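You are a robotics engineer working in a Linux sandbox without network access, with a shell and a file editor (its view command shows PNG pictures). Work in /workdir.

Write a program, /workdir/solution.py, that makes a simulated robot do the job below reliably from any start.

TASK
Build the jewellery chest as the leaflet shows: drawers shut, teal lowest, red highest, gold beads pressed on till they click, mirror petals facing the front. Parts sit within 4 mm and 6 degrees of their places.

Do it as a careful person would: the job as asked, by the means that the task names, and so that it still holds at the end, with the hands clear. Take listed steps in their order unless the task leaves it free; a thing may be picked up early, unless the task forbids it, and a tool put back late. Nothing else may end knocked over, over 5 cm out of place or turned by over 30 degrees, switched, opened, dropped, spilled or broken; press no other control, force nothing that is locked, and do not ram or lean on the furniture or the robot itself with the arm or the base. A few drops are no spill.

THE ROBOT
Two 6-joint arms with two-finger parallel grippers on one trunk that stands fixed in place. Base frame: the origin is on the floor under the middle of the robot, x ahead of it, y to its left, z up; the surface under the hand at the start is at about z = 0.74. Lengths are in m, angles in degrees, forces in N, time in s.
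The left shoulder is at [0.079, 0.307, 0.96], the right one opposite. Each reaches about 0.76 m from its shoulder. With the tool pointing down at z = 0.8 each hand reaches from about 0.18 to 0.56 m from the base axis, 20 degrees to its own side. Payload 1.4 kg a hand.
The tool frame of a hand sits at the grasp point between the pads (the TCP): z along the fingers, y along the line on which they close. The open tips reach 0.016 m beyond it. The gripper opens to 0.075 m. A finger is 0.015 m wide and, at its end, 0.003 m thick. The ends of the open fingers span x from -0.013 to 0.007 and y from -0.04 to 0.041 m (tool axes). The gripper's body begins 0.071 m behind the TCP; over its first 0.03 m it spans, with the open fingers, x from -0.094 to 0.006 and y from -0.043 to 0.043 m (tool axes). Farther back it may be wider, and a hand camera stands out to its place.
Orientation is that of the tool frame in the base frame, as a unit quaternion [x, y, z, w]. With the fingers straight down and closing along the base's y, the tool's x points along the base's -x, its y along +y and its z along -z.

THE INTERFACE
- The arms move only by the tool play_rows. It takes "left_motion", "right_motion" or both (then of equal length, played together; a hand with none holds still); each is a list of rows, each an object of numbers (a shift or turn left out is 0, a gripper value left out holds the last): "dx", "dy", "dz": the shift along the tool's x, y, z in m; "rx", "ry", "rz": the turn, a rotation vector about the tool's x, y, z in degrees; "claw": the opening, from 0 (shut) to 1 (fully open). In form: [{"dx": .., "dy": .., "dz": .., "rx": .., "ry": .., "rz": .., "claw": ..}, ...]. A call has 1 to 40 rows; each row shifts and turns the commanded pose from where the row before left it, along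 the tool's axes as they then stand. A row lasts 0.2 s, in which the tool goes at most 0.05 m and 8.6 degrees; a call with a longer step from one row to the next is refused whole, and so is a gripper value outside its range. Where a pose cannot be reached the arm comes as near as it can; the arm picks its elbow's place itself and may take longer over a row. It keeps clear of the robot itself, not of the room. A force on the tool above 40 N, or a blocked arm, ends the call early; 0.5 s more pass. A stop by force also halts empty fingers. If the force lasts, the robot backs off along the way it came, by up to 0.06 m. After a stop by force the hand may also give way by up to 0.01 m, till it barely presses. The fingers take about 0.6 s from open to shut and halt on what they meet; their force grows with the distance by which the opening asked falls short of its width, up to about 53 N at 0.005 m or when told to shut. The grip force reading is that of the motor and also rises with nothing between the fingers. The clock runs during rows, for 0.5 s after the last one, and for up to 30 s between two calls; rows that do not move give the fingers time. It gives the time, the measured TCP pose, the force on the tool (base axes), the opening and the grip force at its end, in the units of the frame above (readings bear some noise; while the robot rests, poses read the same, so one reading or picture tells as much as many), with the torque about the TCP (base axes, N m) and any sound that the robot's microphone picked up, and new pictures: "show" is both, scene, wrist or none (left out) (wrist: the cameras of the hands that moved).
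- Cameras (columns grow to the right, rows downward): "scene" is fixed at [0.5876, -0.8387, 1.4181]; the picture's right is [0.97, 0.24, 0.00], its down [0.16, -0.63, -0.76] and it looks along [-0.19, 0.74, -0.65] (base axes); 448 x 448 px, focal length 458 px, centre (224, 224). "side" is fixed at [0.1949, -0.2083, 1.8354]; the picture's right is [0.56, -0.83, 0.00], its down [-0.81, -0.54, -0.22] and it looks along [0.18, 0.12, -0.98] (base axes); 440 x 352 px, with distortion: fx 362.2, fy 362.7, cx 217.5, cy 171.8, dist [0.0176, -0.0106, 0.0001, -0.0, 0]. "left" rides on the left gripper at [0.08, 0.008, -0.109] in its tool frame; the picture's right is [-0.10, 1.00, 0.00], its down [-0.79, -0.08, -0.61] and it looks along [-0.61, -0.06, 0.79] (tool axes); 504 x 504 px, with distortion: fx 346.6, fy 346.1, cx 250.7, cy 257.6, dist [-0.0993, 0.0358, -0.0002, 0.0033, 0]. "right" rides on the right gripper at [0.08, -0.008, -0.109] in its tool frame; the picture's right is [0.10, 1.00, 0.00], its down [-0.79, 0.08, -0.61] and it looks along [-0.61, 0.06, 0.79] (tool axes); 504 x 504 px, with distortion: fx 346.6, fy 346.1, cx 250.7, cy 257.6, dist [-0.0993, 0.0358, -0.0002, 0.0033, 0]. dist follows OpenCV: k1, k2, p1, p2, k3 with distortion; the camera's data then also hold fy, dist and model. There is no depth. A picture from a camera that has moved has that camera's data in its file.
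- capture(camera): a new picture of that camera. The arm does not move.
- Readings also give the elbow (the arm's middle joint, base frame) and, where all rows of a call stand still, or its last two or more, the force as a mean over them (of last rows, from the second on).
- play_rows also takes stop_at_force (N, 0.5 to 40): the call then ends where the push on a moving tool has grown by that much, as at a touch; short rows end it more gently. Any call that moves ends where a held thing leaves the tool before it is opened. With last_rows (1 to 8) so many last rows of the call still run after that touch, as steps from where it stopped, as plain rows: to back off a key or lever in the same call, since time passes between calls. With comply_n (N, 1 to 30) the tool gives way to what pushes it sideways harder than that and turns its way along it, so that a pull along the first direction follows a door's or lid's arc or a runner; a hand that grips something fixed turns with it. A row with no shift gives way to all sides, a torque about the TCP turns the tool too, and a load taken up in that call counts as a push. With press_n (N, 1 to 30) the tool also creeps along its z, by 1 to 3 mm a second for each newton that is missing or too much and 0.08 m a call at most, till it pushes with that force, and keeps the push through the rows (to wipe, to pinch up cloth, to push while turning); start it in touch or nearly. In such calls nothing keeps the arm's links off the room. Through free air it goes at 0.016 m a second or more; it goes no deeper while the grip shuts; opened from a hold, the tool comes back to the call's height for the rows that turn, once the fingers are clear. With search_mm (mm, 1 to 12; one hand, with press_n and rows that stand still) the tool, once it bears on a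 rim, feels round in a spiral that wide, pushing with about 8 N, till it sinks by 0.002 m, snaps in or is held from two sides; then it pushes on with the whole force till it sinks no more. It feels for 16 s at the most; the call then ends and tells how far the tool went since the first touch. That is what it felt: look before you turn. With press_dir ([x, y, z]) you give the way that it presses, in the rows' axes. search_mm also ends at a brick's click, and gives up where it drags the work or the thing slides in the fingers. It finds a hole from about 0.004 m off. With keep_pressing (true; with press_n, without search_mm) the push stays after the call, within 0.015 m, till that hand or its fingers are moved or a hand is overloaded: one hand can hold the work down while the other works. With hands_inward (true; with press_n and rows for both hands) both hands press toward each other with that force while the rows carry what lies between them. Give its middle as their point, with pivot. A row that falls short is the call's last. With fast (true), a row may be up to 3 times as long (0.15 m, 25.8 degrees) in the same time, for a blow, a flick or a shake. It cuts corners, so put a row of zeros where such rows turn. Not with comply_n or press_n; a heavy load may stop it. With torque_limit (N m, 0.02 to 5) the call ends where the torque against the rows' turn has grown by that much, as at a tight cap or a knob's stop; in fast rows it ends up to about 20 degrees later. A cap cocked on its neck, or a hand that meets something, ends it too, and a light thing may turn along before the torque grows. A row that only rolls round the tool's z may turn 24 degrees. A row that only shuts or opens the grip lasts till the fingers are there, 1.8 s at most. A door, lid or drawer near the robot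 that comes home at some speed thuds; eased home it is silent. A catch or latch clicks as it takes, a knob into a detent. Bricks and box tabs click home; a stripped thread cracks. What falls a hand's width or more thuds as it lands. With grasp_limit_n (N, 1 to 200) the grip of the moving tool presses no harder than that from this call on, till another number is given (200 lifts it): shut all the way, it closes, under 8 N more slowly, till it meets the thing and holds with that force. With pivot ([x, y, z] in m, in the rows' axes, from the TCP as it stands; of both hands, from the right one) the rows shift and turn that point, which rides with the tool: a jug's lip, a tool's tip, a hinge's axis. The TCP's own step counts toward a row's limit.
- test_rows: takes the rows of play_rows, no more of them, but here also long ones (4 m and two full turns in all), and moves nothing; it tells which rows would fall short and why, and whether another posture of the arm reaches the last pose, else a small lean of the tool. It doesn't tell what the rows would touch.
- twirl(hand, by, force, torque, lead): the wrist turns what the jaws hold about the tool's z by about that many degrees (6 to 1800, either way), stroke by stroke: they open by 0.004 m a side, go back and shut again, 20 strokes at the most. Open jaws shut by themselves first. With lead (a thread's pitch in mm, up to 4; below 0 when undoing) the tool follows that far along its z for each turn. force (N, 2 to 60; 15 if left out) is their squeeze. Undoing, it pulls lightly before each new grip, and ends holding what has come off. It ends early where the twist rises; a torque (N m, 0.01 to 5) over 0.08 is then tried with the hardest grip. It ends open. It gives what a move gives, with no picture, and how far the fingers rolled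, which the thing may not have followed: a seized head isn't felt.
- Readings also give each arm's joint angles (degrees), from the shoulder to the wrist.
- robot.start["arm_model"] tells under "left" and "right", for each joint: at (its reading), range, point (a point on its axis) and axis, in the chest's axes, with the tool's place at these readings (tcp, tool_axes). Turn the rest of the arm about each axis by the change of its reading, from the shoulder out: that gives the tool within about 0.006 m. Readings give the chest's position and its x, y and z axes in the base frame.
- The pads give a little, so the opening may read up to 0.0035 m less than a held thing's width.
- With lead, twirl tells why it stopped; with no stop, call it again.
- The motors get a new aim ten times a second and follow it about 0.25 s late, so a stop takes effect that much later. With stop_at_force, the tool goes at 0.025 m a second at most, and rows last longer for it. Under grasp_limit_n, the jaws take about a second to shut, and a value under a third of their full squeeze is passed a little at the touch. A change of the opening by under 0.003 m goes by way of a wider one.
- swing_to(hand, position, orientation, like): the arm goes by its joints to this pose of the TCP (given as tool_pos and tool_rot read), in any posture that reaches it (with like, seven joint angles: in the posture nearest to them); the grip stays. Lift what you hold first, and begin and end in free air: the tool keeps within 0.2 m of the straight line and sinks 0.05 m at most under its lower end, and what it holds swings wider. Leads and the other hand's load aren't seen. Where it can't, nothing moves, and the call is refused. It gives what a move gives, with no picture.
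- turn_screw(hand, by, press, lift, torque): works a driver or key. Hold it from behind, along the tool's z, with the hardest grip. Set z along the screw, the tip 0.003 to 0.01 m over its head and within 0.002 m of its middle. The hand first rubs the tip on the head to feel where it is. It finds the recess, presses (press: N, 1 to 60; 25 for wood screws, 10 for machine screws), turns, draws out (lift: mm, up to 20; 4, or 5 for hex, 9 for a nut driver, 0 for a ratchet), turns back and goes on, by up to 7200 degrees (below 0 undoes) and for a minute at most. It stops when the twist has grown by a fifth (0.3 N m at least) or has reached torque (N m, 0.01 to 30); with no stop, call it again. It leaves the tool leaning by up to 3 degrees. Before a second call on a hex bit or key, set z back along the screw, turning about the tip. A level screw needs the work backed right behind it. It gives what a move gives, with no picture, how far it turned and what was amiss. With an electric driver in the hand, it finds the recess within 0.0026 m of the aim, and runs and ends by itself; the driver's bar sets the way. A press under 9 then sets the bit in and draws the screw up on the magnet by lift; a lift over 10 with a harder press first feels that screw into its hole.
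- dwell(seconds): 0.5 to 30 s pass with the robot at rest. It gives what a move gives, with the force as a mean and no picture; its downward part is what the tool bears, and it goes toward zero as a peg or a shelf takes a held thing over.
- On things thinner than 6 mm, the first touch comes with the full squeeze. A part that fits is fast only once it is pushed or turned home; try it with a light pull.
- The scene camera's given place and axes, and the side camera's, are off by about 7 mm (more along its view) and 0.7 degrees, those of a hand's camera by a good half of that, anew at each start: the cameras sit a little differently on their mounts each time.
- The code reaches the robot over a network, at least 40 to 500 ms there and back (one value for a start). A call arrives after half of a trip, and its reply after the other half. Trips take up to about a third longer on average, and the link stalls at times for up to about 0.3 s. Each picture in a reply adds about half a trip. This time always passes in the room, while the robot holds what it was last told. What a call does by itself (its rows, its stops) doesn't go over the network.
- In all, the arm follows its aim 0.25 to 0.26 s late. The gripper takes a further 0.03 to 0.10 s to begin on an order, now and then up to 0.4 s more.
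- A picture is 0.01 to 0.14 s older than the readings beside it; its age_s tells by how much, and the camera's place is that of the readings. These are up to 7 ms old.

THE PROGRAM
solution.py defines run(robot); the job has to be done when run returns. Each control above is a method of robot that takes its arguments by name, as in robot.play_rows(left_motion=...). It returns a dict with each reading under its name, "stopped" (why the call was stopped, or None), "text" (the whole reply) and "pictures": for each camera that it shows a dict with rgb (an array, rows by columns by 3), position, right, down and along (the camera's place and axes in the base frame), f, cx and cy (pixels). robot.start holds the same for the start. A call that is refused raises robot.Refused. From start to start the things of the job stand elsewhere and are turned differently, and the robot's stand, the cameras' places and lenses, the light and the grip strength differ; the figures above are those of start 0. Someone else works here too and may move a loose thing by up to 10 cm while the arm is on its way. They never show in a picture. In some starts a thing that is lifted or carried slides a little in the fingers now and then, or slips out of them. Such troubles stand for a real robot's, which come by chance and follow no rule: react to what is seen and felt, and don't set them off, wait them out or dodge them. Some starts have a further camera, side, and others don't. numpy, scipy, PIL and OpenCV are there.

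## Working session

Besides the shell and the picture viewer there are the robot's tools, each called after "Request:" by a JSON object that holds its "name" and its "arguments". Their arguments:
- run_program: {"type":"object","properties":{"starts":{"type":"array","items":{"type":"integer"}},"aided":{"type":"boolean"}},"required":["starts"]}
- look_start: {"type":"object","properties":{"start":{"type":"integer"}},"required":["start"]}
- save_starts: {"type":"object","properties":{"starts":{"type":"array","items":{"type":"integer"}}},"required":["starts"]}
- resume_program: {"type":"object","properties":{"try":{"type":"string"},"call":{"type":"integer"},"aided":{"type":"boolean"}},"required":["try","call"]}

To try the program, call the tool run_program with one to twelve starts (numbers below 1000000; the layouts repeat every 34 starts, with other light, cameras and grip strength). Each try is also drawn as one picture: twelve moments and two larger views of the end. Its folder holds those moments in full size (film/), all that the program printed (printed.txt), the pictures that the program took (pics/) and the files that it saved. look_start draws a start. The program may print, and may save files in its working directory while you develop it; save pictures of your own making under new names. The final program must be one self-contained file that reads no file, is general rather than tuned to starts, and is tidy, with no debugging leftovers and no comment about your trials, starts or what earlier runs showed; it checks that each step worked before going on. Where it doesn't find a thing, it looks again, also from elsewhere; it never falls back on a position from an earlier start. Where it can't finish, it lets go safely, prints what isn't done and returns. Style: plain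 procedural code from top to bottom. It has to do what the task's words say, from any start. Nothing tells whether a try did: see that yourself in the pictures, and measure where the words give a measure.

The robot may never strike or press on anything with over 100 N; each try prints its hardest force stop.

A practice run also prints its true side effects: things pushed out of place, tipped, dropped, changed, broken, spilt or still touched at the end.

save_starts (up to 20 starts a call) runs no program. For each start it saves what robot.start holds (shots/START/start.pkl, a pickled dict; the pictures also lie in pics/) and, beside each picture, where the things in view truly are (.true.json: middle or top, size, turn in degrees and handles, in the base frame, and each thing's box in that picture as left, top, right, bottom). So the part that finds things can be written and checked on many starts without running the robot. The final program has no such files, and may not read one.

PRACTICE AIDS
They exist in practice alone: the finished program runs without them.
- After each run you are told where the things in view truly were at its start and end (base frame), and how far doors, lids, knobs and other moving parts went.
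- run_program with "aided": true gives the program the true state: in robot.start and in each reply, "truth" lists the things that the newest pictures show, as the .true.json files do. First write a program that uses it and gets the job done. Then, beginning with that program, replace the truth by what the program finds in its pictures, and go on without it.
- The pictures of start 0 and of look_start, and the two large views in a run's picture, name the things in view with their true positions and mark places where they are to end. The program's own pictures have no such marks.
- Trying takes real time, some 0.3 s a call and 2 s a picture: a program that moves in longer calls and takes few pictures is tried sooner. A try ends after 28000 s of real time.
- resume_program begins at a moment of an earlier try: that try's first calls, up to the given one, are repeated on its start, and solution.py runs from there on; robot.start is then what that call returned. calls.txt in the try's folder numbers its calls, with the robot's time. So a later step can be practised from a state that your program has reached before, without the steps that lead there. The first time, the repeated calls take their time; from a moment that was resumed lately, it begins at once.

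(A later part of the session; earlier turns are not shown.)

```bash
cd /workdir && cat src/d_shape.py src/e_parts.py src/f_move.py
```

```text
# ---------------------------------------------------------------- shapes made of convex pieces

def box(x, y, z):
    return np.array([[a, b, c] for a in x for b in y for c in z], float)


def plate(outline, y):
    """An outline of (half width, height) pairs, mirrored in x, between two values of y."""
    return np.array([[side * half, b, z] for half, z in outline for side in (-1, 1) for b in y], float)


def lathed(outline, sides=16):
    """An outline of (radius, height) pairs, turned about z."""
    angles = np.arange(sides) * 2 * np.pi / sides
    return np.array([[r * np.cos(a), r * np.sin(a), z] for r, z in outline for a in angles])


def spaced(a, b, step):
    count = max(1, int(round(length(b - a) / step)))
    return a + (np.arange(count)[:, None] + 0.5) / count * (b - a)


def colour_of(colour, normal):
    return "card" if colour == "faced" and abs(normal[1]) < 0.9 else colour


def new_shape(pieces, marks=(), step=3.0):
    """Planes, edge points and face points of (colour, corners) pieces; marks are openings on faces.

    A row of edges holds a point, the edge's direction, and the normals of the two faces there.
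    A colour that is "faced" is so on its two broad sides only, and plain card around the rim."""
    planes, edges, faces = [], [], []
    for colour, corners in list(pieces) + list(marks):
        hull = ConvexHull(corners)
        normals, own = hull.equations[:, :3], np.unique(hull.equations.round(5) + 0.0, axis=0)
        planes.append(own)
        for i, triangle in enumerate(hull.simplices):
            for k, j in enumerate(hull.neighbors[i]):
                a, b = corners[np.delete(triangle, k)]
                if j > i and normals[i] @ normals[j] < 0.999 and length(b - a) > 0.8:
                    colours = [colour_of(colour, normal) for normal in normals[[i, j]]]
                    edges += [(len(planes) - 1, colours, [p, unit(b - a), normals[i], normals[j]]) for p in spaced(a, b, step)]
        for plane in own if len(planes) <= len(pieces) else []:
            rim = corners[np.abs(corners @ plane[:3] + plane[3]) < 0.01]
            u = unit(rim[1] - rim[0])
            axes = np.array([u, cross(plane[:3], u)])
            low, high = ((rim - rim[0]) @ axes.T).min(0), ((rim - rim[0]) @ axes.T).max(0)
            spots = np.stack(np.meshgrid(*[spaced(low[[k]], high[[k]], 2 * step) for k in (0, 1)]), -1).reshape(-1, 2)
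            spots = rim[0] + spots @ axes
            spots = spots[(spots @ own[:, :3].T + own[:, 3]).max(1) < 0.01]
            faces += [(colour, [p, plane[:3]]) for p in (spots if len(spots) else [rim.mean(0)])]
    most = max(map(len, planes))
    corners = np.vstack([corners for _, corners in pieces])
    shape = {"planes": np.array([np.resize(own, (most, 4)) for own in planes[:len(pieces)]]),
             "pieces": [each for _, each in pieces], "corners": corners, "low": corners.min(0), "high": corners.max(0)}
    owner, colours, edges = (np.array(column) for column in zip(*edges))
    across = 0.3 * (edges[:, 2] - edges[:, 3])
    bare = np.minimum(distance_to(shape, edges[:, 0] + across), distance_to(shape, edges[:, 0] - across)) > 0.001
    bare |= (owner >= len(pieces)) & (distance_to(shape, edges[:, 0]) > 0.01)
    shape["edges"], shape["edge colours"] = edges[bare], colours[bare]
    colours, faces = (np.array(column) for column in zip(*faces))
    bare = distance_to(shape, faces[:, 0] + 0.2 * faces[:, 1]) > 0.1
    shape["faces"], shape["face colours"] = faces[bare], colours[bare]
    shape["skin"] = np.vstack([corners, shape["edges"][::2, 0], shape["faces"][::2, 0]])
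    return shape


def distance_to(shape, points):
    """At least this far are points, given in the shape's frame, from it; below zero inside."""
    planes = shape["planes"]
    heights = points @ planes[..., :3].reshape(-1, 3).T + planes[..., 3].ravel()
    return heights.reshape((len(points),) + planes.shape[:2]).max(2).min(1)


def clearance(points, bodies, enough=30.0):
    """Each point's distance from the nearest of the (shape, pose) bodies, up to `enough`."""
    flat = points.reshape(-1, 3)
    gaps, low, high = np.full(len(flat), float(enough)), flat.min(0), flat.max(0)
    for shape, T in bodies:
        corners = apply(T, shape["corners"])
        if (corners.min(0) - enough < high).all() and (corners.max(0) + enough > low).all():
            near = np.nonzero(((flat > corners.min(0) - enough) & (flat < corners.max(0) + enough)).all(1))[0]
            gaps[near] = np.minimum(gaps[near], distance_to(shape, apply(inverse(T), flat[near])))
    return gaps.reshape(points.shape[:-1])


def hidden(points, eye, bodies, margin):
    """Which of the points the bodies, grown by the margin, hide from the eye."""
    blocked, rays = np.zeros(len(points), bool), unit(points - eye)
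    for shape, T in bodies:
        middle, radius = apply(T, (shape["low"] + shape["high"]) / 2) - eye, length(shape["high"] - shape["low"]) / 2
        near = np.nonzero(~blocked & (length(cross(rays, middle)) < radius + 5))[0]
        normals, offsets = shape["planes"][..., :3], shape["planes"][..., 3] - margin
        here = np.tensordot(apply(inverse(T), points[near]), normals, (1, 2)) + offsets
        there = normals @ apply(inverse(T), eye) + offsets
        share = here / np.where(here == there, 1e-9, here - there)
        enter = np.where(here > 0, np.where(there < 0, share, 2), 0).max(2)
        leave = np.where((here <= 0) & (there > 0), share, 1).min(2)
        blocked[near] = (enter < leave).any(1)
    return blocked


# ---------------------------------------------------------------- the kit and the hands

def jig_shape():
    arms = (((53, 64), (41, 70)), ((35, 53), (59, 70)))
    return new_shape([("card", box(a * np.array(x), b * np.array(y), (0, 10))) for x, y in arms for a in (-1, 1) for b in (-1, 1)]
                     + [("card", box((2, 52), (122, 264), (0, 17))), ("card", box((-129, -97), (122, 264), (0, 13)))])


def plinth_shape():
    slots = [((-13.5, 16.5), (41.35, 46.65)), ((-13.5, 16.5), (-46.65, -41.35)), ((34.35, 39.65), (-15, 15))]
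    return new_shape([("marble", box((-52, 52), (-58, 58), (0, 22)))], [("slot", box(x, y, (21.95, 22.05))) for x, y in slots])


def tab(half, root, tip):
    """A tab that tapers on all sides towards its tip."""
    return "card", np.vstack([box((-half, half), (-2.4, 2.4), (root, tip + 3 * np.sign(root - tip))),
                              box((1.7 - half, half - 1.7), (-0.5, 0.5), (tip,))])


def panel_shape(half, runners):
    pieces = [("faced", box((-half, half), (-2.5, 2.5), (0, 108.5))), tab(14.5, 0, -15), tab(14.5, 108.5, 115.5)]
    return new_shape(pieces + [("card", box((-31, 31), (-9.5, -2.5), (z - 4, z))) for z in runners])


def top_shape():
    return new_shape([("marble", box((-47, 47), (-55, 55), (0, 11))), ("gold", box((9, 27), (-50, 50), (11, 22)))],
                     [("slot", box((15.25, 20.75), (y - 6.5, y + 6.5), (21.95, 22.05))) for y in (-36.5, 0, 36.5)])


def drawer_shape(colour):
    sides = [np.array([[x, side * y, z] for x, y in ((0, 37), (0, 40), (63, 40), (66.5, 37.5), (66.5, 37)) for z in (0.5, 30.5)])
             for side in (-1, 1)]
    peg = apply(pose((-5, 0, 16.5), turn(-Y * 90)), lathed([(3, 0), (3, 8), (2, 9.5)], 8))
    return new_shape([(colour, box((-5, 0), (-45, 45), (0, 33))), ("card", box((63.5, 66.5), (-37, 37), (0.5, 30.5))),
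                      ("card", box((0, 63.5), (-37, 37), (0.5, 3.5))), ("card", peg)] + [("card", side) for side in sides])


def petal_shape(scale):
    outline = scale * np.array([(10, 0), (15, 2.5), (18.5, 6.5), (20.5, 12.5), (21.3, 20), (20.5, 31.5), (18, 41.5),
                                (13.5, 51.5), (7, 61.5), (0.3, 69)])
    return new_shape([("faced", plate(outline, (-3, 2.5))), tab(6, 0, -10.5)])


def finger_pieces(side, gap=0):
    """From sections of (height, far side, thickness); the side towards the camera is straight."""
    sections = [np.array([[x, side * (y + gap / 2), z] for x in (far, 6.3) for y in (0, thick)])
                for z, far, thick in ((16, -5, 1.6), (-3, -20, 5), (-23, -36, 11), (-42, -58, 20), (-60, -88, 23))]
    return [("hand", np.vstack(pair)) for pair in zip(sections[:-1], sections[1:])]


SHAPES = {
    "jig": jig_shape(), "plinth": plinth_shape(), "side": panel_shape(38, (36, 72)), "back": panel_shape(40.5, ()),
    "top": top_shape(), "teal": drawer_shape("teal"), "purple": drawer_shape("purple"), "red": drawer_shape("red"),
    "bead": new_shape([("gold", lathed([(5.8, -7.5), (8.2, -4.5), (9.25, -1.5), (9.25, 1.5), (8.2, 4.5), (5.8, 7.5)]))], step=1.2),
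    "tall": petal_shape(1.0), "short": petal_shape(0.66),
}
FINGERS = {side: new_shape(finger_pieces(side), step=3.5) for side in (-1, 1)}
PALM = new_shape([("hand", box((-94, 8), (-44, 44), (-82, -60))), ("hand", box((-78, -10), (-33, 33), (-200, -82)))], step=7)
MOUNT = new_shape([("hand", box((-10, 76), (-13, 13), (-124, -112))), ("hand", box((76, 104), (-20, 20), (-130, -101)))], step=6)

FOREARM = new_shape([("hand", np.vstack([box((-35, 30), (-36, 36), (-35, 75)), box((215, 280), (-36, 36), (25, 95))]))], step=9)
WRIST = new_shape([("hand", box((0, 108), (-36, 36), (-35, 92)))], step=8)
TRUNK = new_shape([("hand", box((-200, 100), (-425, 425), (-175, -100))), ("hand", box((-200, 0), (-130, 130), (-300, 800)))]
                  + [("hand", box((-90, 90), (y - 90, y + 90), (-100, 30))) for y in (-300, 300)], step=100)
TABLE = new_shape([("card", box((-230, 500), (-700, 700), (-60, 0))),
                   ("card", np.vstack([box((122, 390), (-340, 340), (0,)), box((240, 330), (-340, 340), (262,))]))], step=100)

# Where the kit is laid out: kind, place and turn.  Each part is looked for before it is touched.
LAYOUT = {
    "jig": ("jig", (0, 0, 0), 0), "plinth": ("plinth", (0, 0, 0), 0),
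    "first side panel": ("side", (27, 135, 17.5), 0), "second side panel": ("side", (27, 193, 17.5), 0),
    "back panel": ("back", (27, 251, 17.5), 0),
    "tall petal": ("tall", (-113, 135, 13), 0), "first short petal": ("short", (-113, 193, 13), 0),
    "second short petal": ("short", (-113, 251, 13), 0),
    "teal drawer": ("teal", (-128, -165, 0), 0), "purple drawer": ("purple", (2, -165, 0), 0), "red drawer": ("red", (2, -295, 0), 0),
}
# The parts that lie about freely, and where the search for them begins.
STREWN = {"top": ("top", (-60, 370, 0), 0), "first bead": ("bead", (-108, -265, 7.5), 0),
          "second bead": ("bead", (-108, -315, 7.5), 0), "third bead": ("bead", (-108, -365, 7.5), 0)}


# ---------------------------------------------------------------- the state of the work

def new_world(robot):
    """A part's pose is in the work frame, or in the tool frame of the hand that holds it.

    A part that is "known" is kept clear of; it is "sure" once it has been seen there."""
    world = {"robot": robot, "chance": np.random.default_rng(0), "snapped": False, "watcher": None,
             "arms": {hand: new_arm(robot.start, hand) for hand in HANDS},
             "parts": {name: {"kind": kind, "shape": SHAPES[kind], "pose": part_pose(place, yaw), "holder": None,
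                              "known": name in LAYOUT, "sure": name in ("jig", "plinth"), "fallen": False, "tried": []}
                       for name, (kind, place, yaw) in {**LAYOUT, **STREWN}.items()}}
    note(world, robot.start)
    for arm in world["arms"].values():
        arm.update(aim=arm["q"], stray=True, bias=np.zeros(6), local=np.eye(4), board=pose((500, 0, 748)))
    return world


def note(world, reply):
    world["reply"] = reply
    on, off = (reply.get("text", "").rfind(sound) for sound in ("snap", "pop"))
    if on != off:
        world["snapped"] = on > off
    for hand, arm in world["arms"].items():
        arm["q"], arm["gap"] = joints_for(arm["foot"], read_pose(reply, hand)), 1000 * reply[hand + "_finger_gap"]
    return reply


def tool_at(arm, q=None):
    """The tool's true pose in the work frame at joint angles as read, by default the present ones."""
    q = arm["q"] if q is None else q
    return forward(arm["local"] @ true_base(arm), q + bend_of(arm, q))[0]


def joints_to(arm, T):
    """The joint readings at which the tool truly is at T."""
    q = joints_for(arm["local"] @ true_base(arm), T)
    return q - bend_of(arm, q - bend_of(arm, q))


def joint_margin(arm, q):
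    """Degrees to the nearest joint limit, by the readings or truly, or to a wrist too near the first axis."""
    margins = [np.minimum(each - LIMITS[:, 0], LIMITS[:, 1] - each).min(-1) for each in (q, q + bend_of(arm, q))]
    return np.min(margins + [(reach_of(q) - 110) / 5], 0)


def pose_of(world, name):
    part = world["parts"][name]
    return part["pose"] if part["holder"] is None else tool_at(world["arms"][part["holder"]]) @ part["pose"]


def held_by(world, hand):
    return [name for name, part in world["parts"].items() if part["holder"] == hand]


def part_bodies(world, but=()):
    return [(part["shape"], pose_of(world, name)) for name, part in world["parts"].items() if part["known"] and name not in but]


def between_arms(world):
    return np.mean([true_base(arm)[:3, 3] for arm in world["arms"].values()], 0)


def obstacles(world, but=()):
    return [(TABLE, np.eye(4)), (TRUNK, pose(between_arms(world)))] + part_bodies(world, but)


def hand_bodies(T, gap):
    return [(PALM, T)] + [(FINGERS[side], T @ pose(Y * side * gap / 2)) for side in (-1, 1)] + [(MOUNT, T)]


def arm_bodies(arm, q=None, gap=None, as_read=False):
    q = arm["q"] if q is None else q
    tool, links = forward(arm["foot"], q) if as_read else forward(arm["local"] @ true_base(arm), q + bend_of(arm, q))
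    return hand_bodies(tool, arm["gap"] if gap is None else gap) + [(FOREARM, links[..., 2, :, :]), (WRIST, links[..., 3, :, :])]


def skin_of(bodies, stride=1):
    return np.concatenate([apply(T, shape["skin"][::stride]) for shape, T in bodies], -2)


def guarded(arm, q, enough, stride):
    """How far these postures are from where the robot's own guard, going by the readings, keeps the hand off its trunk."""
    tool, trunk = forward(arm["foot"], q)[0], [(TRUNK, pose(arm["foot"][:3, 3] * (1, 0, 1)))]
    return np.min([clearance(apply(tool, shape["skin"][::2 * stride]), trunk, enough + margin).min(-1) - margin
                   for shape, margin in ((PALM, 18), (MOUNT, 8))], 0)


def room(arm, q, gap, bodies, load=(), enough=30, stride=1):
    """How clear of the bodies the arm and its load stay, for each of these postures; a stride makes it a quick guess."""
    own = arm_bodies(arm, q, gap)
    tool, corners = own[0][1], np.vstack([apply(T, shape["corners"]) for shape, T in bodies])[::stride]
    spare = [clearance(skin_of(own + [(shape, tool @ T) for shape, T in load], stride), bodies, enough).min(-1),
             clearance(apply(inverse(tool), corners), hand_bodies(np.eye(4), gap) + list(load), enough).min(-1)]
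    return np.min(spare + [guarded(arm, q, enough, stride) for shape, _ in bodies if shape is TRUNK], 0)


def leeway(arm, q, other, other_q, enough=30, stride=1):
    """How far these postures are from where the robot's own guard, going by the readings, parts the arms."""
    own, others = arm_bodies(arm, q, as_read=True), arm_bodies(other, other_q, as_read=True)
    return np.minimum(clearance(skin_of(own, stride), others[4:], enough + 15).min(-1),
                      clearance(skin_of(own[4:], stride), others[:3], enough + 15).min(-1)) - 15


def free_room(world, hand, q, gap, **fineness):
    """How clear of everything, the other arm included, this arm and what it holds stay."""
    arm, other, held = world["arms"][hand], world["arms"][OTHER[hand]], held_by(world, hand)
    load = [(world["parts"][name]["shape"], world["parts"][name]["pose"]) for name in held]
    return np.min([room(arm, q, gap, obstacles(world, held) + arm_bodies(other), load, **fineness),
                   leeway(arm, q, other, other["q"], **fineness), reach_of(q) - 100], 0)


# ---------------------------------------------------------------- moving

# By this much each joint's command has to lead before the joint follows.  An arm's "aim" is its
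# command in joint angles, and its "bias" the lead that it needs besides, against its weight.
FRICTION = np.array([0.2, 0.5, 0.6, 0.6, 0.4, 0.4])


def paced(arm, corners, speed):
    """Joint angles row by row along a path in joint space, easing in and out; speed in mm a row, for all legs or for each."""
    dense = np.vstack([np.linspace(a, b, 12, endpoint=False) for a, b in zip(corners[:-1], corners[1:])] + [corners[-1]])
    poses = forward(arm["foot"], dense)[0]
    steps = difference(poses[1:], poses[:-1])
    spans = np.maximum(length(steps[:, :3]), 5.5 * length(steps[:, 3:])).reshape(-1, 12)
    rows = np.r_[0, np.cumsum(spans / np.reshape(speed, (-1, 1)) + 1e-9)]
    count = int(np.ceil(rows[-1])) + (2 if rows[-1] > 2 else 0)
    shares = np.cumsum(np.minimum(np.minimum(np.arange(count), np.arange(count)[::-1]) + 1, 3))
    return np.stack([np.interp(shares / shares[-1] * rows[-1], rows, column) for column in dense.T], 1)


def play(world, hand, aims, claw=None, **options):
    """Commands these joint angles, one a row.  Tells whether all rows were played."""
    arm = world["arms"][hand]
    for first in range(0, len(aims), 40):
        chunk = np.array(aims[first:first + 40])
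        poses = forward(arm["foot"], np.vstack([arm["aim"], chunk]))[0]
        rows = [dict(zip(("dx", "dy", "dz", "rx", "ry", "rz"), map(float, np.r_[step[:3, 3] / 1000, turn_of(step)])))
                for step in inverse(poses[:-1]) @ poses[1:]]
        if claw is not None:
            rows[0]["claw"] = float(np.clip(claw / 75, 0, 1))
        try:
            reply = note(world, world["robot"].play_rows(**{hand + "_motion": rows}, **options))
        except world["robot"].Refused:
            return False
        if reply["stopped"] or "short by" in reply["text"]:
            arm["aim"], arm["stray"] = arm["q"] + (0 if "measured one" in reply["text"] else arm["bias"]), True
            return False
        arm["aim"] = chunk[-1]
    return True


def set_claw(world, hand, gap):
    play(world, hand, [world["arms"][hand]["aim"]] * 3, gap)


def resync(world, hand):
    """Sets the commanded pose anew to where the hand is; for free air only."""
    arm = world["arms"][hand]
    T = forward(arm["foot"], arm["q"])[0]
    try:
        reply = world["robot"].swing_to(hand=hand, position=(T[:3, 3] / 1000).tolist(), like=world["reply"][hand + "_joint angles"],
                                        orientation=Rotation.from_matrix(T[:3, :3]).as_quat().tolist())
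    except world["robot"].Refused:
        return
    arm["aim"], arm["stray"] = arm["q"], False
    note(world, reply)


def glide(world, hand, T, speed=10):
    """Moves the tool straight to T, leading each joint by its friction."""
    arm = world["arms"][hand]
    way = joints_to(arm, nudged(tool_at(arm), np.linspace(0, 1, 7)[:, None] * difference(T, tool_at(arm))))
    lead = arm["bias"] + FRICTION * np.clip(np.diff(way, axis=0) / 0.02, -1, 1)
    return play(world, hand, paced(arm, np.vstack([arm["aim"], way[0] + lead[0], way[1:] + lead]), speed))


def stroke(world, hand, T, way, back, beyond=0.0):
    """Draws back from T and comes forward along the way, so that each joint stops from a known side."""
    arm = world["arms"][hand]
    start, end = joints_to(arm, shifted(T, np.outer([-back, beyond], way)))
    lead = FRICTION * np.where(end - start > -0.02, 1, -1)
    drawn = paced(arm, np.array([arm["aim"], start + arm["bias"] - 1.8 * lead]), 14)
    forth = np.linspace(start, end, 2 + int((back + beyond) / 6)) + arm["bias"] + lead
    return play(world, hand, np.vstack([drawn, drawn[-1], forth]))


def arrive(world, hand, T, way, back, within):
    """Strokes up to T until the tool stops that near it, learning the arm's bias meanwhile.  Backs off if blocked."""
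    arm = world["arms"][hand]
    bias = arm["bias"]
    for gain, blocked in ((1.0, 15), (0.7, 7), (0.6, 6), (0.5, 6), (0.5, 6)):
        if not stroke(world, hand, T, way, back):
            return False
        miss = difference(tool_at(arm), T)
        if length(miss[:3]) > blocked:
            arm["bias"] = 0.7 * bias
            glide(world, hand, shifted(tool_at(arm), -back * way))
            return False
        close = length(miss[:3]) < within and length(miss[3:]) < 0.8
        arm["bias"] = arm["bias"] + (0.5 if close else gain) * np.clip(joints_to(arm, T) - arm["q"], -2, 2)
        if close:
            break
    return length(miss[:3]) < 2 * within + 1


def within_limits(q):
    return np.clip(q, LIMITS[:, 0] + 5, LIMITS[:, 1] - 5)


def way_out(world, hand, q, gap):
    """Postures that lead from this one, in short steps, away from what is near."""
    arm, way, spare = world["arms"][hand], [q], free_room(world, hand, q[None], gap, enough=70, stride=2)[0]
    while spare < 55 and len(way) < 8:
        shifts = max(20, 0.8 * spare) * unit(world["chance"].normal(size=(30, 3)) + 0.3 * Z)
        tried = within_limits(joints_to(arm, shifted(tool_at(arm, way[-1]), shifts)))
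        found = free_room(world, hand, tried, gap, enough=70, stride=3)
        best = np.argmax(found + 0.15 * shifts[:, 2])
        if found[best] < spare - 3:
            break
        way, spare = way + [tried[best]], found[best]
    return np.array(way)


def detour(world, hand, ends, gap):
    """Corners of a way between two postures that keeps well clear of things."""
    out, back = (way_out(world, hand, q, gap) for q in ends)
    sizes = np.linspace(0, 40, 36)
    swerves = sizes[:, None] * (world["chance"].normal(size=(36, 6)) * (0.3, 0.5, 0.6, 0.6, 0.3, 0.3) + (0, -0.8, 0.2, 0.4, 0, 0))
    middles = within_limits(np.linspace(out[-1], back[-1], 6)[[1, 4], None] + swerves)
    ways = np.vstack([np.linspace(out[-1], middles[0], 6)[1:], np.linspace(*middles, 10)[1:-1], np.linspace(middles[1], back[-1], 6)[:-1]])
    best = np.argmax(free_room(world, hand, ways, gap, enough=55, stride=7).min(0) - sizes / 3)
    return np.vstack([out, middles[:, best], back[::-1]])


def travel(world, hand, goal, claw=None):
    """Takes the arm through free air to these joint angles, the more slowly the nearer it comes to things."""
    arm = world["arms"][hand]
    gap, ends = max(arm["gap"], claw or 0), np.array([arm["q"], goal])
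    for wanted, growth in ((45, 0.3), (30, 0.15), (25, 0.1), (18, 0.05), (12, 0.03), (10, 0.02), (8, 0.01), (8, 0.01)):
        way = np.vstack([ends[0], paced(arm, ends if wanted > 40 else detour(world, hand, ends, gap), 14)])
        spare = free_room(world, hand, way, gap, enough=75, stride=2)
        from_ends = length(tool_at(arm, way)[:, None, :3, 3] - tool_at(arm, ends)[:, :3, 3])
        at_ends = spare[[0, -1]] - np.clip(0.35 * spare[[0, -1]], 1.5, 6)
        if (spare > np.minimum(wanted, (at_ends + growth * from_ends).min(1))).all():
            break
    else:
        return False
    if arm["stray"] and spare[0] > 15:
        resync(world, hand)
    arm["local"] = np.eye(4)
    speed = np.clip(ndimage.minimum_filter1d(spare, 3)[1:] / 1.7 - 2, 6, 42)
    rows = paced(arm, np.vstack([arm["aim"], way[1:] + arm["bias"]]), speed)
    return play(world, hand, np.vstack([rows, rows[-1]]), claw)


def park(world, hand):
    rest = np.array([20 if hand == "left" else -20, -15, 0, 75, 0, 0.0])
    return np.abs(world["arms"][hand]["q"] - rest).max() < 4 or travel(world, hand, rest)


def make_way(world, hand, postures):
    """Parks the other arm unless it is well out of this one's way to the postures."""
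    arm, other = world["arms"][hand], world["arms"][OTHER[hand]]
    way = np.vstack([np.linspace(arm["q"], postures[0], 9), postures])
    load = [(world["parts"][name]["shape"], world["parts"][name]["pose"]) for name in held_by(world, hand)]
    spare = np.minimum(room(arm, way, 75, arm_bodies(other), load, 50, 2), leeway(arm, way, other, other["q"], 50, 2))
    return (spare[:3].min() > spare[0] - 3 and spare[3:].min() > 45) or park(world, OTHER[hand])
```

```bash
cd /workdir && cat src/g_look.py src/h_fit.py src/i_find.py src/j_survey.py
```

```text
# ---------------------------------------------------------------- looking

LOCAL_DOUBT = np.diag([0.8, 0.8, 0.5, 0.1, 0.1, 0.15]) ** 2


def add_tones(world, view, ground):
    """How like each of the kit's colours each pixel is, judged against the colour of the board."""
    if ground is not None:
        world[view["camera"] + " ground"] = ground
    tone = view["log"] - world.get(view["camera"] + " ground", np.median(view["log"], (0, 1))).astype(np.float32)
    light, warm, green = tone.mean(2), tone[..., 0] - tone[..., 2], tone[..., 1] - tone[..., ::2].mean(2)
    plain = ramp(np.abs(green - 0.03), 0.17, 0.11)
    card, grey = plain * ramp(warm, 0.28, 0.42), plain * ramp(light + 2.5 * warm, 0.12, 0.32) * ramp(warm, 0.42, 0.28)
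    view["like"] = {"card": card, "marble": grey, "faced": card + grey,
                    "white": ramp(light, 0.15, 0.4) * ramp(warm, 0.5, 0.35),
                    "gold": ramp(warm, 0.65, 0.82) * ramp(green, 0.08, 0.17),
                    "teal": ramp(green - warm, 0.18, 0.32) * ramp(green, 0.05, 0.11),
                    "purple": ramp(green, -0.09, -0.18) * ramp(warm, 0.35, 0.2),
                    "red": ramp(green, -0.1, -0.2) * ramp(warm, 0.25, 0.4)}


def ramp(values, low, high):
    return np.clip((values - low) / (high - low), 0, 1)


def silhouette(view, bodies):
    """A picture that is 1 where the bodies show."""
    image = np.zeros(view["rgb"].shape[:2], np.float32)
    for shape, T in bodies:
        for piece in shape["pieces"]:
            corners = apply(T, piece)
            if ((corners - view["pose"][:3, 3]) @ view["pose"][:3, 2]).min() > 5:
                outline = cv2.convexHull(np.rint(8 * pixels_of(view, corners).clip(-3000, 3000)).astype(np.int32))
                cv2.fillConvexPoly(image, outline, 1, shift=3)
    return image


def whole_squares(view, spread):
    """The shift of the camera by whole squares that puts the plinth and its jig where they show."""
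    white, wood = view["like"]["white"], view["like"]["card"]
    plinth, jig = (SHAPES[name]["faces"][SHAPES[name]["faces"][:, 1, 2] > 0.9, 0] for name in ("plinth", "jig"))
    around = np.array([[x, y, 0] for x in range(-95, 100, 6) for y in range(-100, 101, 6) if abs(x + 3) > 78 or abs(y) > 80], float)
    reach = np.arange(-np.ceil(3 * spread / GRID), np.ceil(3 * spread / GRID) + 1) * GRID
    shifts = np.array([[x, y, 0] for x in reach for y in reach])
    free = 1 - silhouette(view, view["hand"])
    scores = np.zeros(len(shifts))
    for points, image in ((plinth, white), (jig[np.abs(jig[:, 1]) < 80], wood), (around, 1 - np.maximum(white, wood))):
        pixels = pixels_of(view, points - shifts[:, None])
        seen = in_picture(view, pixels) * sample(free, pixels)
        scores += (seen * (2 * sample(image, pixels) - 1)).mean(1)
    second, best = np.argsort(scores)[-2:]
    return shifts[best] if scores[best] > 0.8 and scores[best] > scores[second] + 0.3 else None


def place_view(world, view, T):
    """Takes T for the camera's pose, and with that for the pose of its hand."""
    arm = world["arms"][view["camera"]]
    arm["local"] = T @ inverse(true_camera(arm, arm["q"])[0])
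    view.update(pose=T, hand=hand_bodies(tool_at(arm), arm["gap"])[:3])


def screens_in(world, view, but=()):
    return view["hand"] + arm_bodies(world["arms"][OTHER[view["camera"]]]) + part_bodies(world, but)


def look(world, hand):
    """A picture from this hand, placed by the board's grid; what that shows corrects the arm's model."""
    arm = world["arms"][hand]
    view = new_view(world["robot"].capture(camera=hand)["pictures"][hand])
    camera, A = true_camera(arm, arm["q"])
    view.update(camera=hand, placed=False, doubt=A @ arm["doubt"] @ A.T + LOCAL_DOUBT)
    place_view(world, view, arm["local"] @ camera)
    spread = np.sqrt(np.diag(view["doubt"]))
    pixels, normals = pale_lines(view)
    rays, eye = rays_of(view, pixels) @ view["pose"][:3, :3].T, view["pose"][:3, 3]
    spots = eye + rays * eye[2] / np.maximum(-rays[:, 2:], 0.01)
    keep = (np.abs(spots[:, :2] - (-48, 0)) < (155, 405) + 2 * spread[:2]).all(1)
    keep[keep] = ~hidden(spots[keep], eye, screens_in(world, view) if spread[:2].max() < 10 else view["hand"], 1.0)
    pixels, normals = pixels[keep], normals[keep]
    found = grid_fit(view, pixels, normals, view["pose"], (max(2, spread[2]), max(0.4, spread[3:].max())))
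    add_tones(world, view, np.median(sample(view["log"], pixels + 3.5 * normals), 0) if found else None)
    if found and spread[:2].max() > 4:
        place_view(world, view, found[0])
        shift = whole_squares(view, spread[:2].max())
        found = None if shift is None else (shifted(found[0], shift), found[1])
        place_view(world, view, camera)
    if found:
        seen, weight = found[0], found[1] / 4 + 1e-6 * np.eye(6)
        view["miss"] = miss = difference(seen, camera)
        if miss @ np.linalg.solve(np.linalg.inv(weight) + view["doubt"], miss) < 120:
            arm["sightings"].append((arm["q"], seen, np.linalg.inv(np.linalg.inv(weight) + LOCAL_DOUBT)))
            learn_errors(arm)
            view.update(placed=True, doubt=np.linalg.inv(weight + np.linalg.inv(view["doubt"])))
            place_view(world, view, nudged(camera, view["doubt"] @ weight @ miss))
    return view


def viewpoint(world, hand, targets, heading=None, steep=55, distance=190, but=(), wanted=22, athwart=np.zeros(3), along=None):
    """Joint angles from which this hand's camera sees each group of points, as nearly as wished.

    It may be wished to look athwart one direction and along another, either way."""
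    arm, targets = world["arms"][hand], np.array(targets, float, ndmin=3)
    middle, base = targets.mean((0, 1)), true_base(arm)[:3, 3]
    natural = np.degrees(np.arctan2(middle[1] - base[1], middle[0] - base[0]))
    azimuth, elevation, far, aside, above = world["chance"].uniform((-110, 0, 0, -25, 0), (110, 88, 0.8, 25, 26), (6000, 5)).T
    azimuth, towards = natural + azimuth, (turn((natural + azimuth)[:, None] * Z) @ turn(elevation[:, None] * Y))[..., 0]
    tools = pose(R=turn((azimuth + aside)[:, None] * Z) @ turn((elevation - above - 52)[:, None] * Y) @ tool_pose((0, 0, 0))[:3, :3])
    eyes = middle - distance * np.exp(far)[:, None] * towards
    tools = shifted(tools, eyes - (tools @ arm["camera"])[:, :3, 3])
    q, seen = joints_to(arm, tools), apply(inverse(tools @ arm["camera"])[:, None], targets)
    across, down = np.moveaxis(seen[..., :2] / seen[..., 2:], -1, 0)
    in_view = (np.abs(across) < np.where(down < -0.13, 0.68, 0.24)) & (down > -0.68) & (down < 0.4)
    cost = (abs(azimuth - (natural if heading is None else heading)) / 40 + abs(elevation - steep) / 25 + 4 * far + abs(above - 14) / 30
            + 6 * (towards @ athwart) ** 2 + np.maximum(12 - joint_margin(arm, q), 0) / 8)
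    if along is not None:
        cost += 8 * np.maximum(0.7 - np.abs(towards @ along), 0)
    least = cost + 10 * (1 - in_view.mean(2)).sum(1)
    usable = np.nonzero(joint_margin(arm, q) > 2)[0]
    usable, screens = usable[np.argsort(least[usable])][:3000], part_bodies(world, but) + arm_bodies(world["arms"][OTHER[hand]])
    best = np.inf, None
    for batch in np.split(usable, range(100, len(usable), 100)):
        if len(batch) == 0 or least[batch[0]] > best[0] - 3 * len(targets):
            break
        for i in batch[free_room(world, hand, q[batch], 75, enough=wanted + 5, stride=7) > wanted + 2][:30]:
            shows = in_view[i] & ~hidden(targets.reshape(-1, 3), eyes[i], screens, -0.5).reshape(in_view[i].shape)
            total = cost[i] + 10 * (1 - shows.mean(1)).sum()
            if total < best[0] and free_room(world, hand, q[[i]], 75)[0] > wanted:
                best = total, q[i]
    return best[1]


def outline_near(world, names, spot):
    """Some points on these parts' edges, mostly near the spot."""
    points = np.vstack([apply(pose_of(world, name), world["parts"][name]["shape"]["edges"][:, 0]) for name in names])
    near = np.exp(-length(points - spot) / 30)
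    return world["chance"].choice(points, 30, p=near / near.sum())


def look_at(world, hand, targets, **wishes):
    goal = viewpoint(world, hand, targets, **wishes)
    return look(world, hand) if goal is not None and travel(world, hand, goal, claw=75) else None


# ---------------------------------------------------------------- fitting shapes to pictures

# A pose's score is the share of its edges on contrast, plus this much for the right colours
# next to them, less this much for each squared standard deviation from where it was expected.
COLOUR_WEIGHT, DOUBT_WEIGHT = 0.5, 0.005


def strength(change):
    """The size of a change in the logarithms of red, green and blue; that of hue counts more."""
    light = change.mean(-1)
    return np.sqrt(light ** 2 + 3 * ((change - light[..., None]) ** 2).sum(-1))


def edge_evidence(view, shape, T, pivot, screens, steps):
    """For each point on the shape's visible edges: how a nudge about the pivot moves it across the
    edge, and at the given steps (pixels) across, the picture's contrast and how well the colours next to it fit."""
    eye, edges = view["pose"][:3, 3], shape["edges"] @ T[:3, :3].T
    points = edges[:, 0] + T[:3, 3]
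    facing = (edges[:, 2:] * unit(eye - points)[:, None]).sum(2) > 0.02
    use = (facing[:, 0] != facing[:, 1]) | (facing.all(1) & ((edges[:, 2] * edges[:, 3]).sum(1) < 0.65))
    use &= in_picture(view, pixels_of(view, points), 5) & ((points - eye) @ view["pose"][:3, 2] > 25)
    use[use] = ~(hidden(points[use], eye, [(shape, T)], -0.2) | hidden(points[use], eye, screens, 1.2))
    points, edges, facing, colours = points[use], edges[use], facing[use], shape["edge colours"][use]
    pixels = pixels_of(view, points)
    slopes = np.stack([pixels_of(view, points + 0.1 * axis) - pixels for axis in (X, Y, Z)], 2) / 0.1
    along = (slopes @ edges[:, 1, :, None])[..., 0]
    long_enough = length(along) > 0.25 * np.abs(slopes).max((1, 2))
    along = unit(along + 1e-9)
    across = along[:, ::-1] * [-1, 1]
    by_shift = (across[:, None] @ slopes)[:, 0]
    A = np.c_[by_shift, np.radians(cross(points - pivot, by_shift))]
    line = pixels[:, None] + steps[:, None] * across[:, None]
    tones = np.array([[sample(view["log"], line + (a * across + b * along)[:, None]) for b in (-2, 0, 2)] for a in (-0.7, 0.7)])
    contrast = np.maximum(strength((tones[1] - tones[0]).mean(0)) - 0.25 * strength((tones[:, 2] - tones[:, 0]).mean(0)), 0)
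    fitting = np.zeros_like(contrast)
    for k in (0, 1):
        inward = (unit(cross(cross(edges[:, 3 - k], edges[:, 2 + k]), edges[:, 2 + k])) * by_shift).sum(1)
        inside, outside = (line + (offset[:, None] * across)[:, None] for offset in (np.clip(2 * inward, -2, 2), -2 * np.sign(inward)))
        for colour in set(colours[:, k]) & set(view.get("like", ())):
            rows = (colours[:, k] == colour) & facing[:, k]
            within, beyond = (sample(view["like"][colour], spots[rows]) for spots in (inside, outside))
            fitting[rows] += np.where(facing[rows, 1 - k, None], within / 2, within - beyond / 2)
    return A[long_enough], contrast[long_enough], fitting[long_enough], pixels[long_enough]


def crests(contrast):
    """Contrast scaled to 0 .. 1 where it peaks across the edge, 0 elsewhere."""
    return (contrast >= ndimage.maximum_filter1d(contrast, 5, axis=1)) * contrast ** 2 / (contrast ** 2 + 0.05 ** 2)


def shares_of(A, doubt):
    """Weights of the edge points: more for those that alone tell of some nudge."""
    pull = (A @ np.linalg.solve(np.eye(6) + doubt @ A.T @ A * 5 / len(A), doubt) * A).sum(1)
    pull = 1 + np.minimum(pull / pull.mean(), 6)
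    return pull / pull.sum()


def rough_steps(A, contrast, fitting, steps, doubt, offset, width):
    """Distinct nudges with high scores, the best first, by a random search that narrows from `width` pixels to one.

    The offset is the nudge already made."""
    chance, peaks, shares = np.random.default_rng(0), crests(contrast), shares_of(A, doubt)
    values, vectors = np.linalg.eigh(doubt)
    root, pitch = vectors * np.sqrt(np.maximum(values, 1e-9)), steps[1] - steps[0]
    A, centre, best = A @ root, np.linalg.solve(root, offset), np.zeros((1, 6))
    for blur in np.geomspace(width, 1, 2 + int(2.3 * np.log(width))):
        span, pull = 1.5 * blur / pitch, A * np.sqrt(shares)[:, None]
        kernel = -(np.arange(-int(span), int(span) + 1) / (span + 0.1)) ** 2
        table = ndimage.grey_dilation(peaks, structure=kernel[None], mode="nearest") + COLOUR_WEIGHT * fitting
        spread = np.linalg.cholesky(np.linalg.inv(np.eye(6) + pull.T @ pull / (1.2 * blur) ** 2))
        if blur == width and not offset.any():
            spread = 1.2 * np.eye(6)
        tried = np.vstack([best, best[chance.integers(len(best), size=1500)] + chance.normal(size=(1500, 6)) @ spread.T])
        index = np.clip(((tried @ A.T - steps[0]) / pitch + 0.5).astype(int), 0, len(steps) - 1)
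        scores = table[np.arange(len(A)), index] @ shares - DOUBT_WEIGHT * ((tried + centre) ** 2).sum(1)
        tried, best = tried[np.argsort(-scores)[:300]], []
        while len(tried) and len(best) < 30:
            best.append(tried[0])
            tried = tried[length((tried - tried[0]) @ pull.T) > (blur / 2 if blur > 1.01 else 2)]
        best = np.array(best)
    return best @ root.T


def settle(evidence, guess, T, doubt, views):
    """From a rough pose to the nearest good one: its score, the pose, and the share of its edges that show."""
    wide, near = np.arange(-14, 14, 0.7), np.arange(-4, 4.1, 0.5)
    for width in (None, 2, 1.5, 1.2):
        A, contrast, fitting = evidence(T, near if width else wide)
        if len(A) < 12:
            return -np.inf, guess, 0.0
        if width is None:
            T = nudged(T, rough_steps(A, contrast, fitting, wide, doubt, difference(T, guess), 2.3)[0])
            continue
        peaks, rows = crests(contrast), np.arange(len(A))
        index = (peaks * np.sqrt(contrast) * np.exp(-0.5 * (near / width) ** 2))[:, 1:-1].argmax(1) + 1
        before, peak, after = (contrast[rows, index + k] for k in (-1, 0, 1))
        miss = near[index] + 0.5 * np.clip(0.5 * (after - before) / np.maximum(2 * peak - before - after, 1e-6), -1, 1)
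        step, offset, peaks = np.zeros(6), difference(T, guess), peaks[rows, index]
        for _ in range(3):
            trust = peaks / (1 + ((miss - A @ step) / (0.5 * width)) ** 2) ** 2 * min(1, 20 * views / len(A)) / 0.5 ** 2
            H = A.T @ (A * trust[:, None])
            step = np.linalg.solve(np.eye(6) + doubt @ H, doubt @ (A.T @ (trust * miss) + H @ offset)) - offset
        T = nudged(T, step)
    shares, miss, offset = shares_of(A, doubt), miss - A @ step, difference(T, guess)
    score = shares @ (peaks * np.maximum(1 - (miss / 2) ** 2, 0) + COLOUR_WEIGHT * fitting[:, len(near) // 2])
    return score - DOUBT_WEIGHT * offset @ np.linalg.pinv(doubt) @ offset, T, shares @ ((np.abs(miss) < 1.2) & (peaks > 0.3))


def fit_bodies(sights, bodies, doubt):
    """Moves the (shape, pose) bodies as one, within the doubt about the first, till their edges meet the pictures'.

    sights are (view, screening bodies) pairs.  Gives the first body's pose, and the share of the edges that show there."""
    def evidence(T, steps):
        moved = [(shape, T @ inverse(guess) @ each) for shape, each in bodies]
        found = [edge_evidence(view, *body, T[:3, 3], screens + moved[:i] + moved[i + 1:], steps)
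                 for view, screens in sights for i, body in enumerate(moved)]
        return [np.vstack(column) for column in zip(*found)][:3]

    guess = bodies[0][1]
    A = evidence(guess, np.zeros(1))[0]
    if len(A) < 12:
        return guess, 0.0
    spread = np.sqrt((A @ doubt * A).sum(1))
    reach = np.clip(4 + 3 * spread.max(), 6, 80)
    steps = np.arange(-reach, reach, 0.7)
    rough = rough_steps(*evidence(guess, steps), steps, doubt, np.zeros(6), max(1.5, 0.45 * spread.mean()))
    return max((settle(evidence, guess, nudged(guess, step), doubt, len(sights)) for step in rough[:3]), key=lambda each: each[0])[1:]


# ---------------------------------------------------------------- finding parts

def spread_doubt(part, shift, height, tilt, spin):
    """A doubt about a part's pose; a bead's turn does not show, so it is left alone."""
    turns = np.array([tilt, tilt, spin]) * (part["kind"] != "bead")
    return np.diag(np.r_[shift, shift, height, turns] ** 2)


def resting_poses(shape):
    """The poses in which a shape lies steadily on the board."""
    hull, centre, poses = ConvexHull(shape["corners"]), shape["faces"][:, 0].mean(0), []
    for plane in np.unique(hull.equations.round(3) + 0.0, axis=0):
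        down, height = unit(plane[:3]), -(plane[:3] @ centre + plane[3])
        R = Rotation.align_vectors([-Z], [down])[0].as_matrix()
        corners = (shape["corners"] - centre) @ R.T
        footing = corners[corners[:, 2] < 1 - height, :2]
        if -ConvexHull(footing, qhull_options="QJ").equations[:, 2].max() > 0.3 * height:
            if all(T[2, :3] @ R[2] < 0.995 for T in poses):
                poses.append(pose(Z * height - R @ centre, R))
    return sorted(poses, key=lambda T: -T[2, 2])


def colour_match(view, shape, poses, free):
    """For each pose: how well the faces' colours show in the picture's free parts, and how much of them is in view."""
    eyes = apply(inverse(poses), view["pose"][None, :3, 3])
    scores, shares = [], []
    for colour in np.unique(shape["face colours"]):
        faces = shape["faces"][shape["face colours"] == colour]
        faces = faces[np.random.default_rng(0).permutation(len(faces))[:90]]
        facing = np.maximum((unit(eyes - faces[:, 0]) * faces[:, 1]).sum(2), 0) + 1e-6
        if len(poses) == 1:
            facing = facing * ~hidden(faces[:, 0] + 0.3 * faces[:, 1], eyes[0, 0], [(shape, np.eye(4))], 0) + 1e-6
        pixels = pixels_of(view, apply(poses, faces[:, 0]))
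        seen = facing * in_picture(view, pixels) * sample(free, pixels)
        scores.append(((seen * sample(view["like"][colour], pixels)).sum(1) + 0.2 * (facing - seen).sum(1)) / facing.sum(1))
        shares.append(seen.sum(1) / facing.sum(1))
    return np.prod(scores, 0) ** (1 / len(scores)), np.mean(shares, 0)


def search(world, view, name, middle):
    """Poses on the board, around the middle, at which the part's colours show; the best first."""
    shape, chance = world["parts"][name]["shape"], np.random.default_rng(0)
    free, size = 1 - silhouette(view, screens_in(world, view, [name])), length(shape["high"] - shape["low"])
    step, yaws = min(size / 6, 14), np.arange(0, 360, 20 if size > 40 else 360)
    x, y, yaw = (each.ravel() for each in np.meshgrid(*[middle[k] + np.arange(-150, 151, step) for k in (0, 1)], yaws))
    places = np.c_[x, y, 0 * x, 0 * x, 0 * x, yaw]
    places = places[(x > -250) & (x < 115) & in_picture(view, pixels_of(view, places[:, :3]))]
    found = []
    for rest in resting_poses(shape)[:None if world["parts"][name]["fallen"] else 1] if len(places) else []:
        tried = places
        for spread in (1, 0.5, 0.25, 0):
            scores = colour_match(view, shape, nudged(np.eye(4), tried) @ rest, free)[0]
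            best = tried[np.argsort(-scores)[:1 + int(20 * spread)]]
            noise = spread * chance.normal(size=(500, 6)) * (step / 2, step / 2, 0, 0, 0, 10)
            tried = np.vstack([best, best[chance.integers(len(best), size=500)] + noise])
        found.append((scores.max(), nudged(np.eye(4), best[0]) @ rest))
    return [T for score, T in sorted(found, key=lambda each: -each[0]) if score > 0.4]


def refit(world, view, name, doubt, T=None, by_colour=True):
    """Fits a free part to the view.  Gives the pose if its edges and colours show there, else None."""
    part, screens = world["parts"][name], screens_in(world, view, [name])
    T, support = fit_bodies([(view, screens)], [(part["shape"], part["pose"] if T is None else T)], doubt)
    colour, share = colour_match(view, part["shape"], T[None], 1 - silhouette(view, screens))
    coloured = colour[0] - 0.2 * (1 - share[0]) > 0.4 * share[0]
    return T if support > (0.45 if coloured else 0.85 if by_colour and share[0] > 0.15 else 0.6) else None


def recognise(world, view, name, middle):
    """Looks in the view for a part, where it is taken to be or else around the middle."""
    part = world["parts"][name]
    T = refit(world, view, name, spread_doubt(part, 2.5, 1, 1.5, 2)) if part["known"] else None
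    for guess in search(world, view, name, middle) if T is None and middle is not None else []:
        T = refit(world, view, name, spread_doubt(part, 4, 1.5, 2.5, 5), guess)
        if T is not None:
            break
    if T is not None:
        part.update(pose=T, known=True, sure=True)
    return T is not None


def find(world, name):
    """Looks for a part where it was last, then ever farther around, from changing sides.  Notes what else shows."""
    part = world["parts"][name]
    last = apply(part["pose"], (part["shape"]["low"] + part["shape"]["high"]) / 2)
    spots = sorted((np.array([x, y, 10.0]) for x in (-140, 20) for y in range(-420, 421, 140)), key=lambda spot: length(spot - last))
    for count, spot in enumerate([last, last] + spots):
        nearer = min(HANDS, key=lambda hand: length(true_base(world["arms"][hand])[:3, 3] - spot))
        for hand in (nearer, OTHER[nearer])[::-1 if count == 1 else 1]:
            view = park(world, OTHER[hand]) and look_at(world, hand, spot, steep=60, distance=260 if count else 230, but=[name])
            if view:
                break
        if view and recognise(world, view, name, spot):
            for other, each in world["parts"].items():
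                place = each["pose"][:3, 3]
                if not (each["sure"] or each["holder"]) and in_picture(view, pixels_of(view, place), 40):
                    recognise(world, view, other, None if each["known"] else place)
            return True
    part["known"] = False
    return False


# ---------------------------------------------------------------- getting one's bearings

def measure_seat(arm, picture):
    """Where the camera sits on the hand, from the open fingertips in its picture."""
    tips = new_shape([piece for side in (-1, 1) for piece in finger_pieces(side, arm["gap"])[:2]], step=1.5)
    tips.update({key: tips[key][tips["edges"][:, 0, 2] > -20] for key in ("edges", "edge colours")})
    view = dict(new_view(picture), pose=arm["camera"])
    T, support = fit_bodies([(view, [])], [(tips, np.eye(4))], np.diag([4.0, 4, 4, 0, 0, 0]) ** 2)
    if support > 0.45:
        arm["usual"][SEAT][:3] = arm["error"][SEAT][:3] = -T[:3, 3]
        arm["spread"][SEAT][:3] = 0.3


def survey(world):
    """Finds the board with each hand's camera, and takes a first measure of each arm's errors."""
    for hand in HANDS:
        measure_seat(world["arms"][hand], world["robot"].start["pictures"][hand])
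        resync(world, hand)
    for hand in ("right", "left"):
        arm, other, side = world["arms"][hand], world["arms"][OTHER[hand]], 1 if hand == "left" else -1
        park(world, OTHER[hand])
        for x, y in ((0, 0), (0, 120 * side), (-60, -100 * side), (60, 0), (-60, 220 * side)):
            if not arm["sightings"]:
                look_at(world, hand, (x, y, 22), steep=55, distance=330)
        if not arm["sightings"]:
            return False
        if not other["sightings"]:
            for k in (12, 13, 17):
                other["usual"][k] = other["error"][k] = arm["error"][k]
            other["spread"][12:14] = 20
            other["doubt"] = np.diag(other["spread"] ** 2)
        look_at(world, hand, (0, 0, 22), heading=-70 * side, steep=55, distance=230)
        look_at(world, hand, (0, 0, 22), heading=0, steep=40, distance=220)
    return True
```

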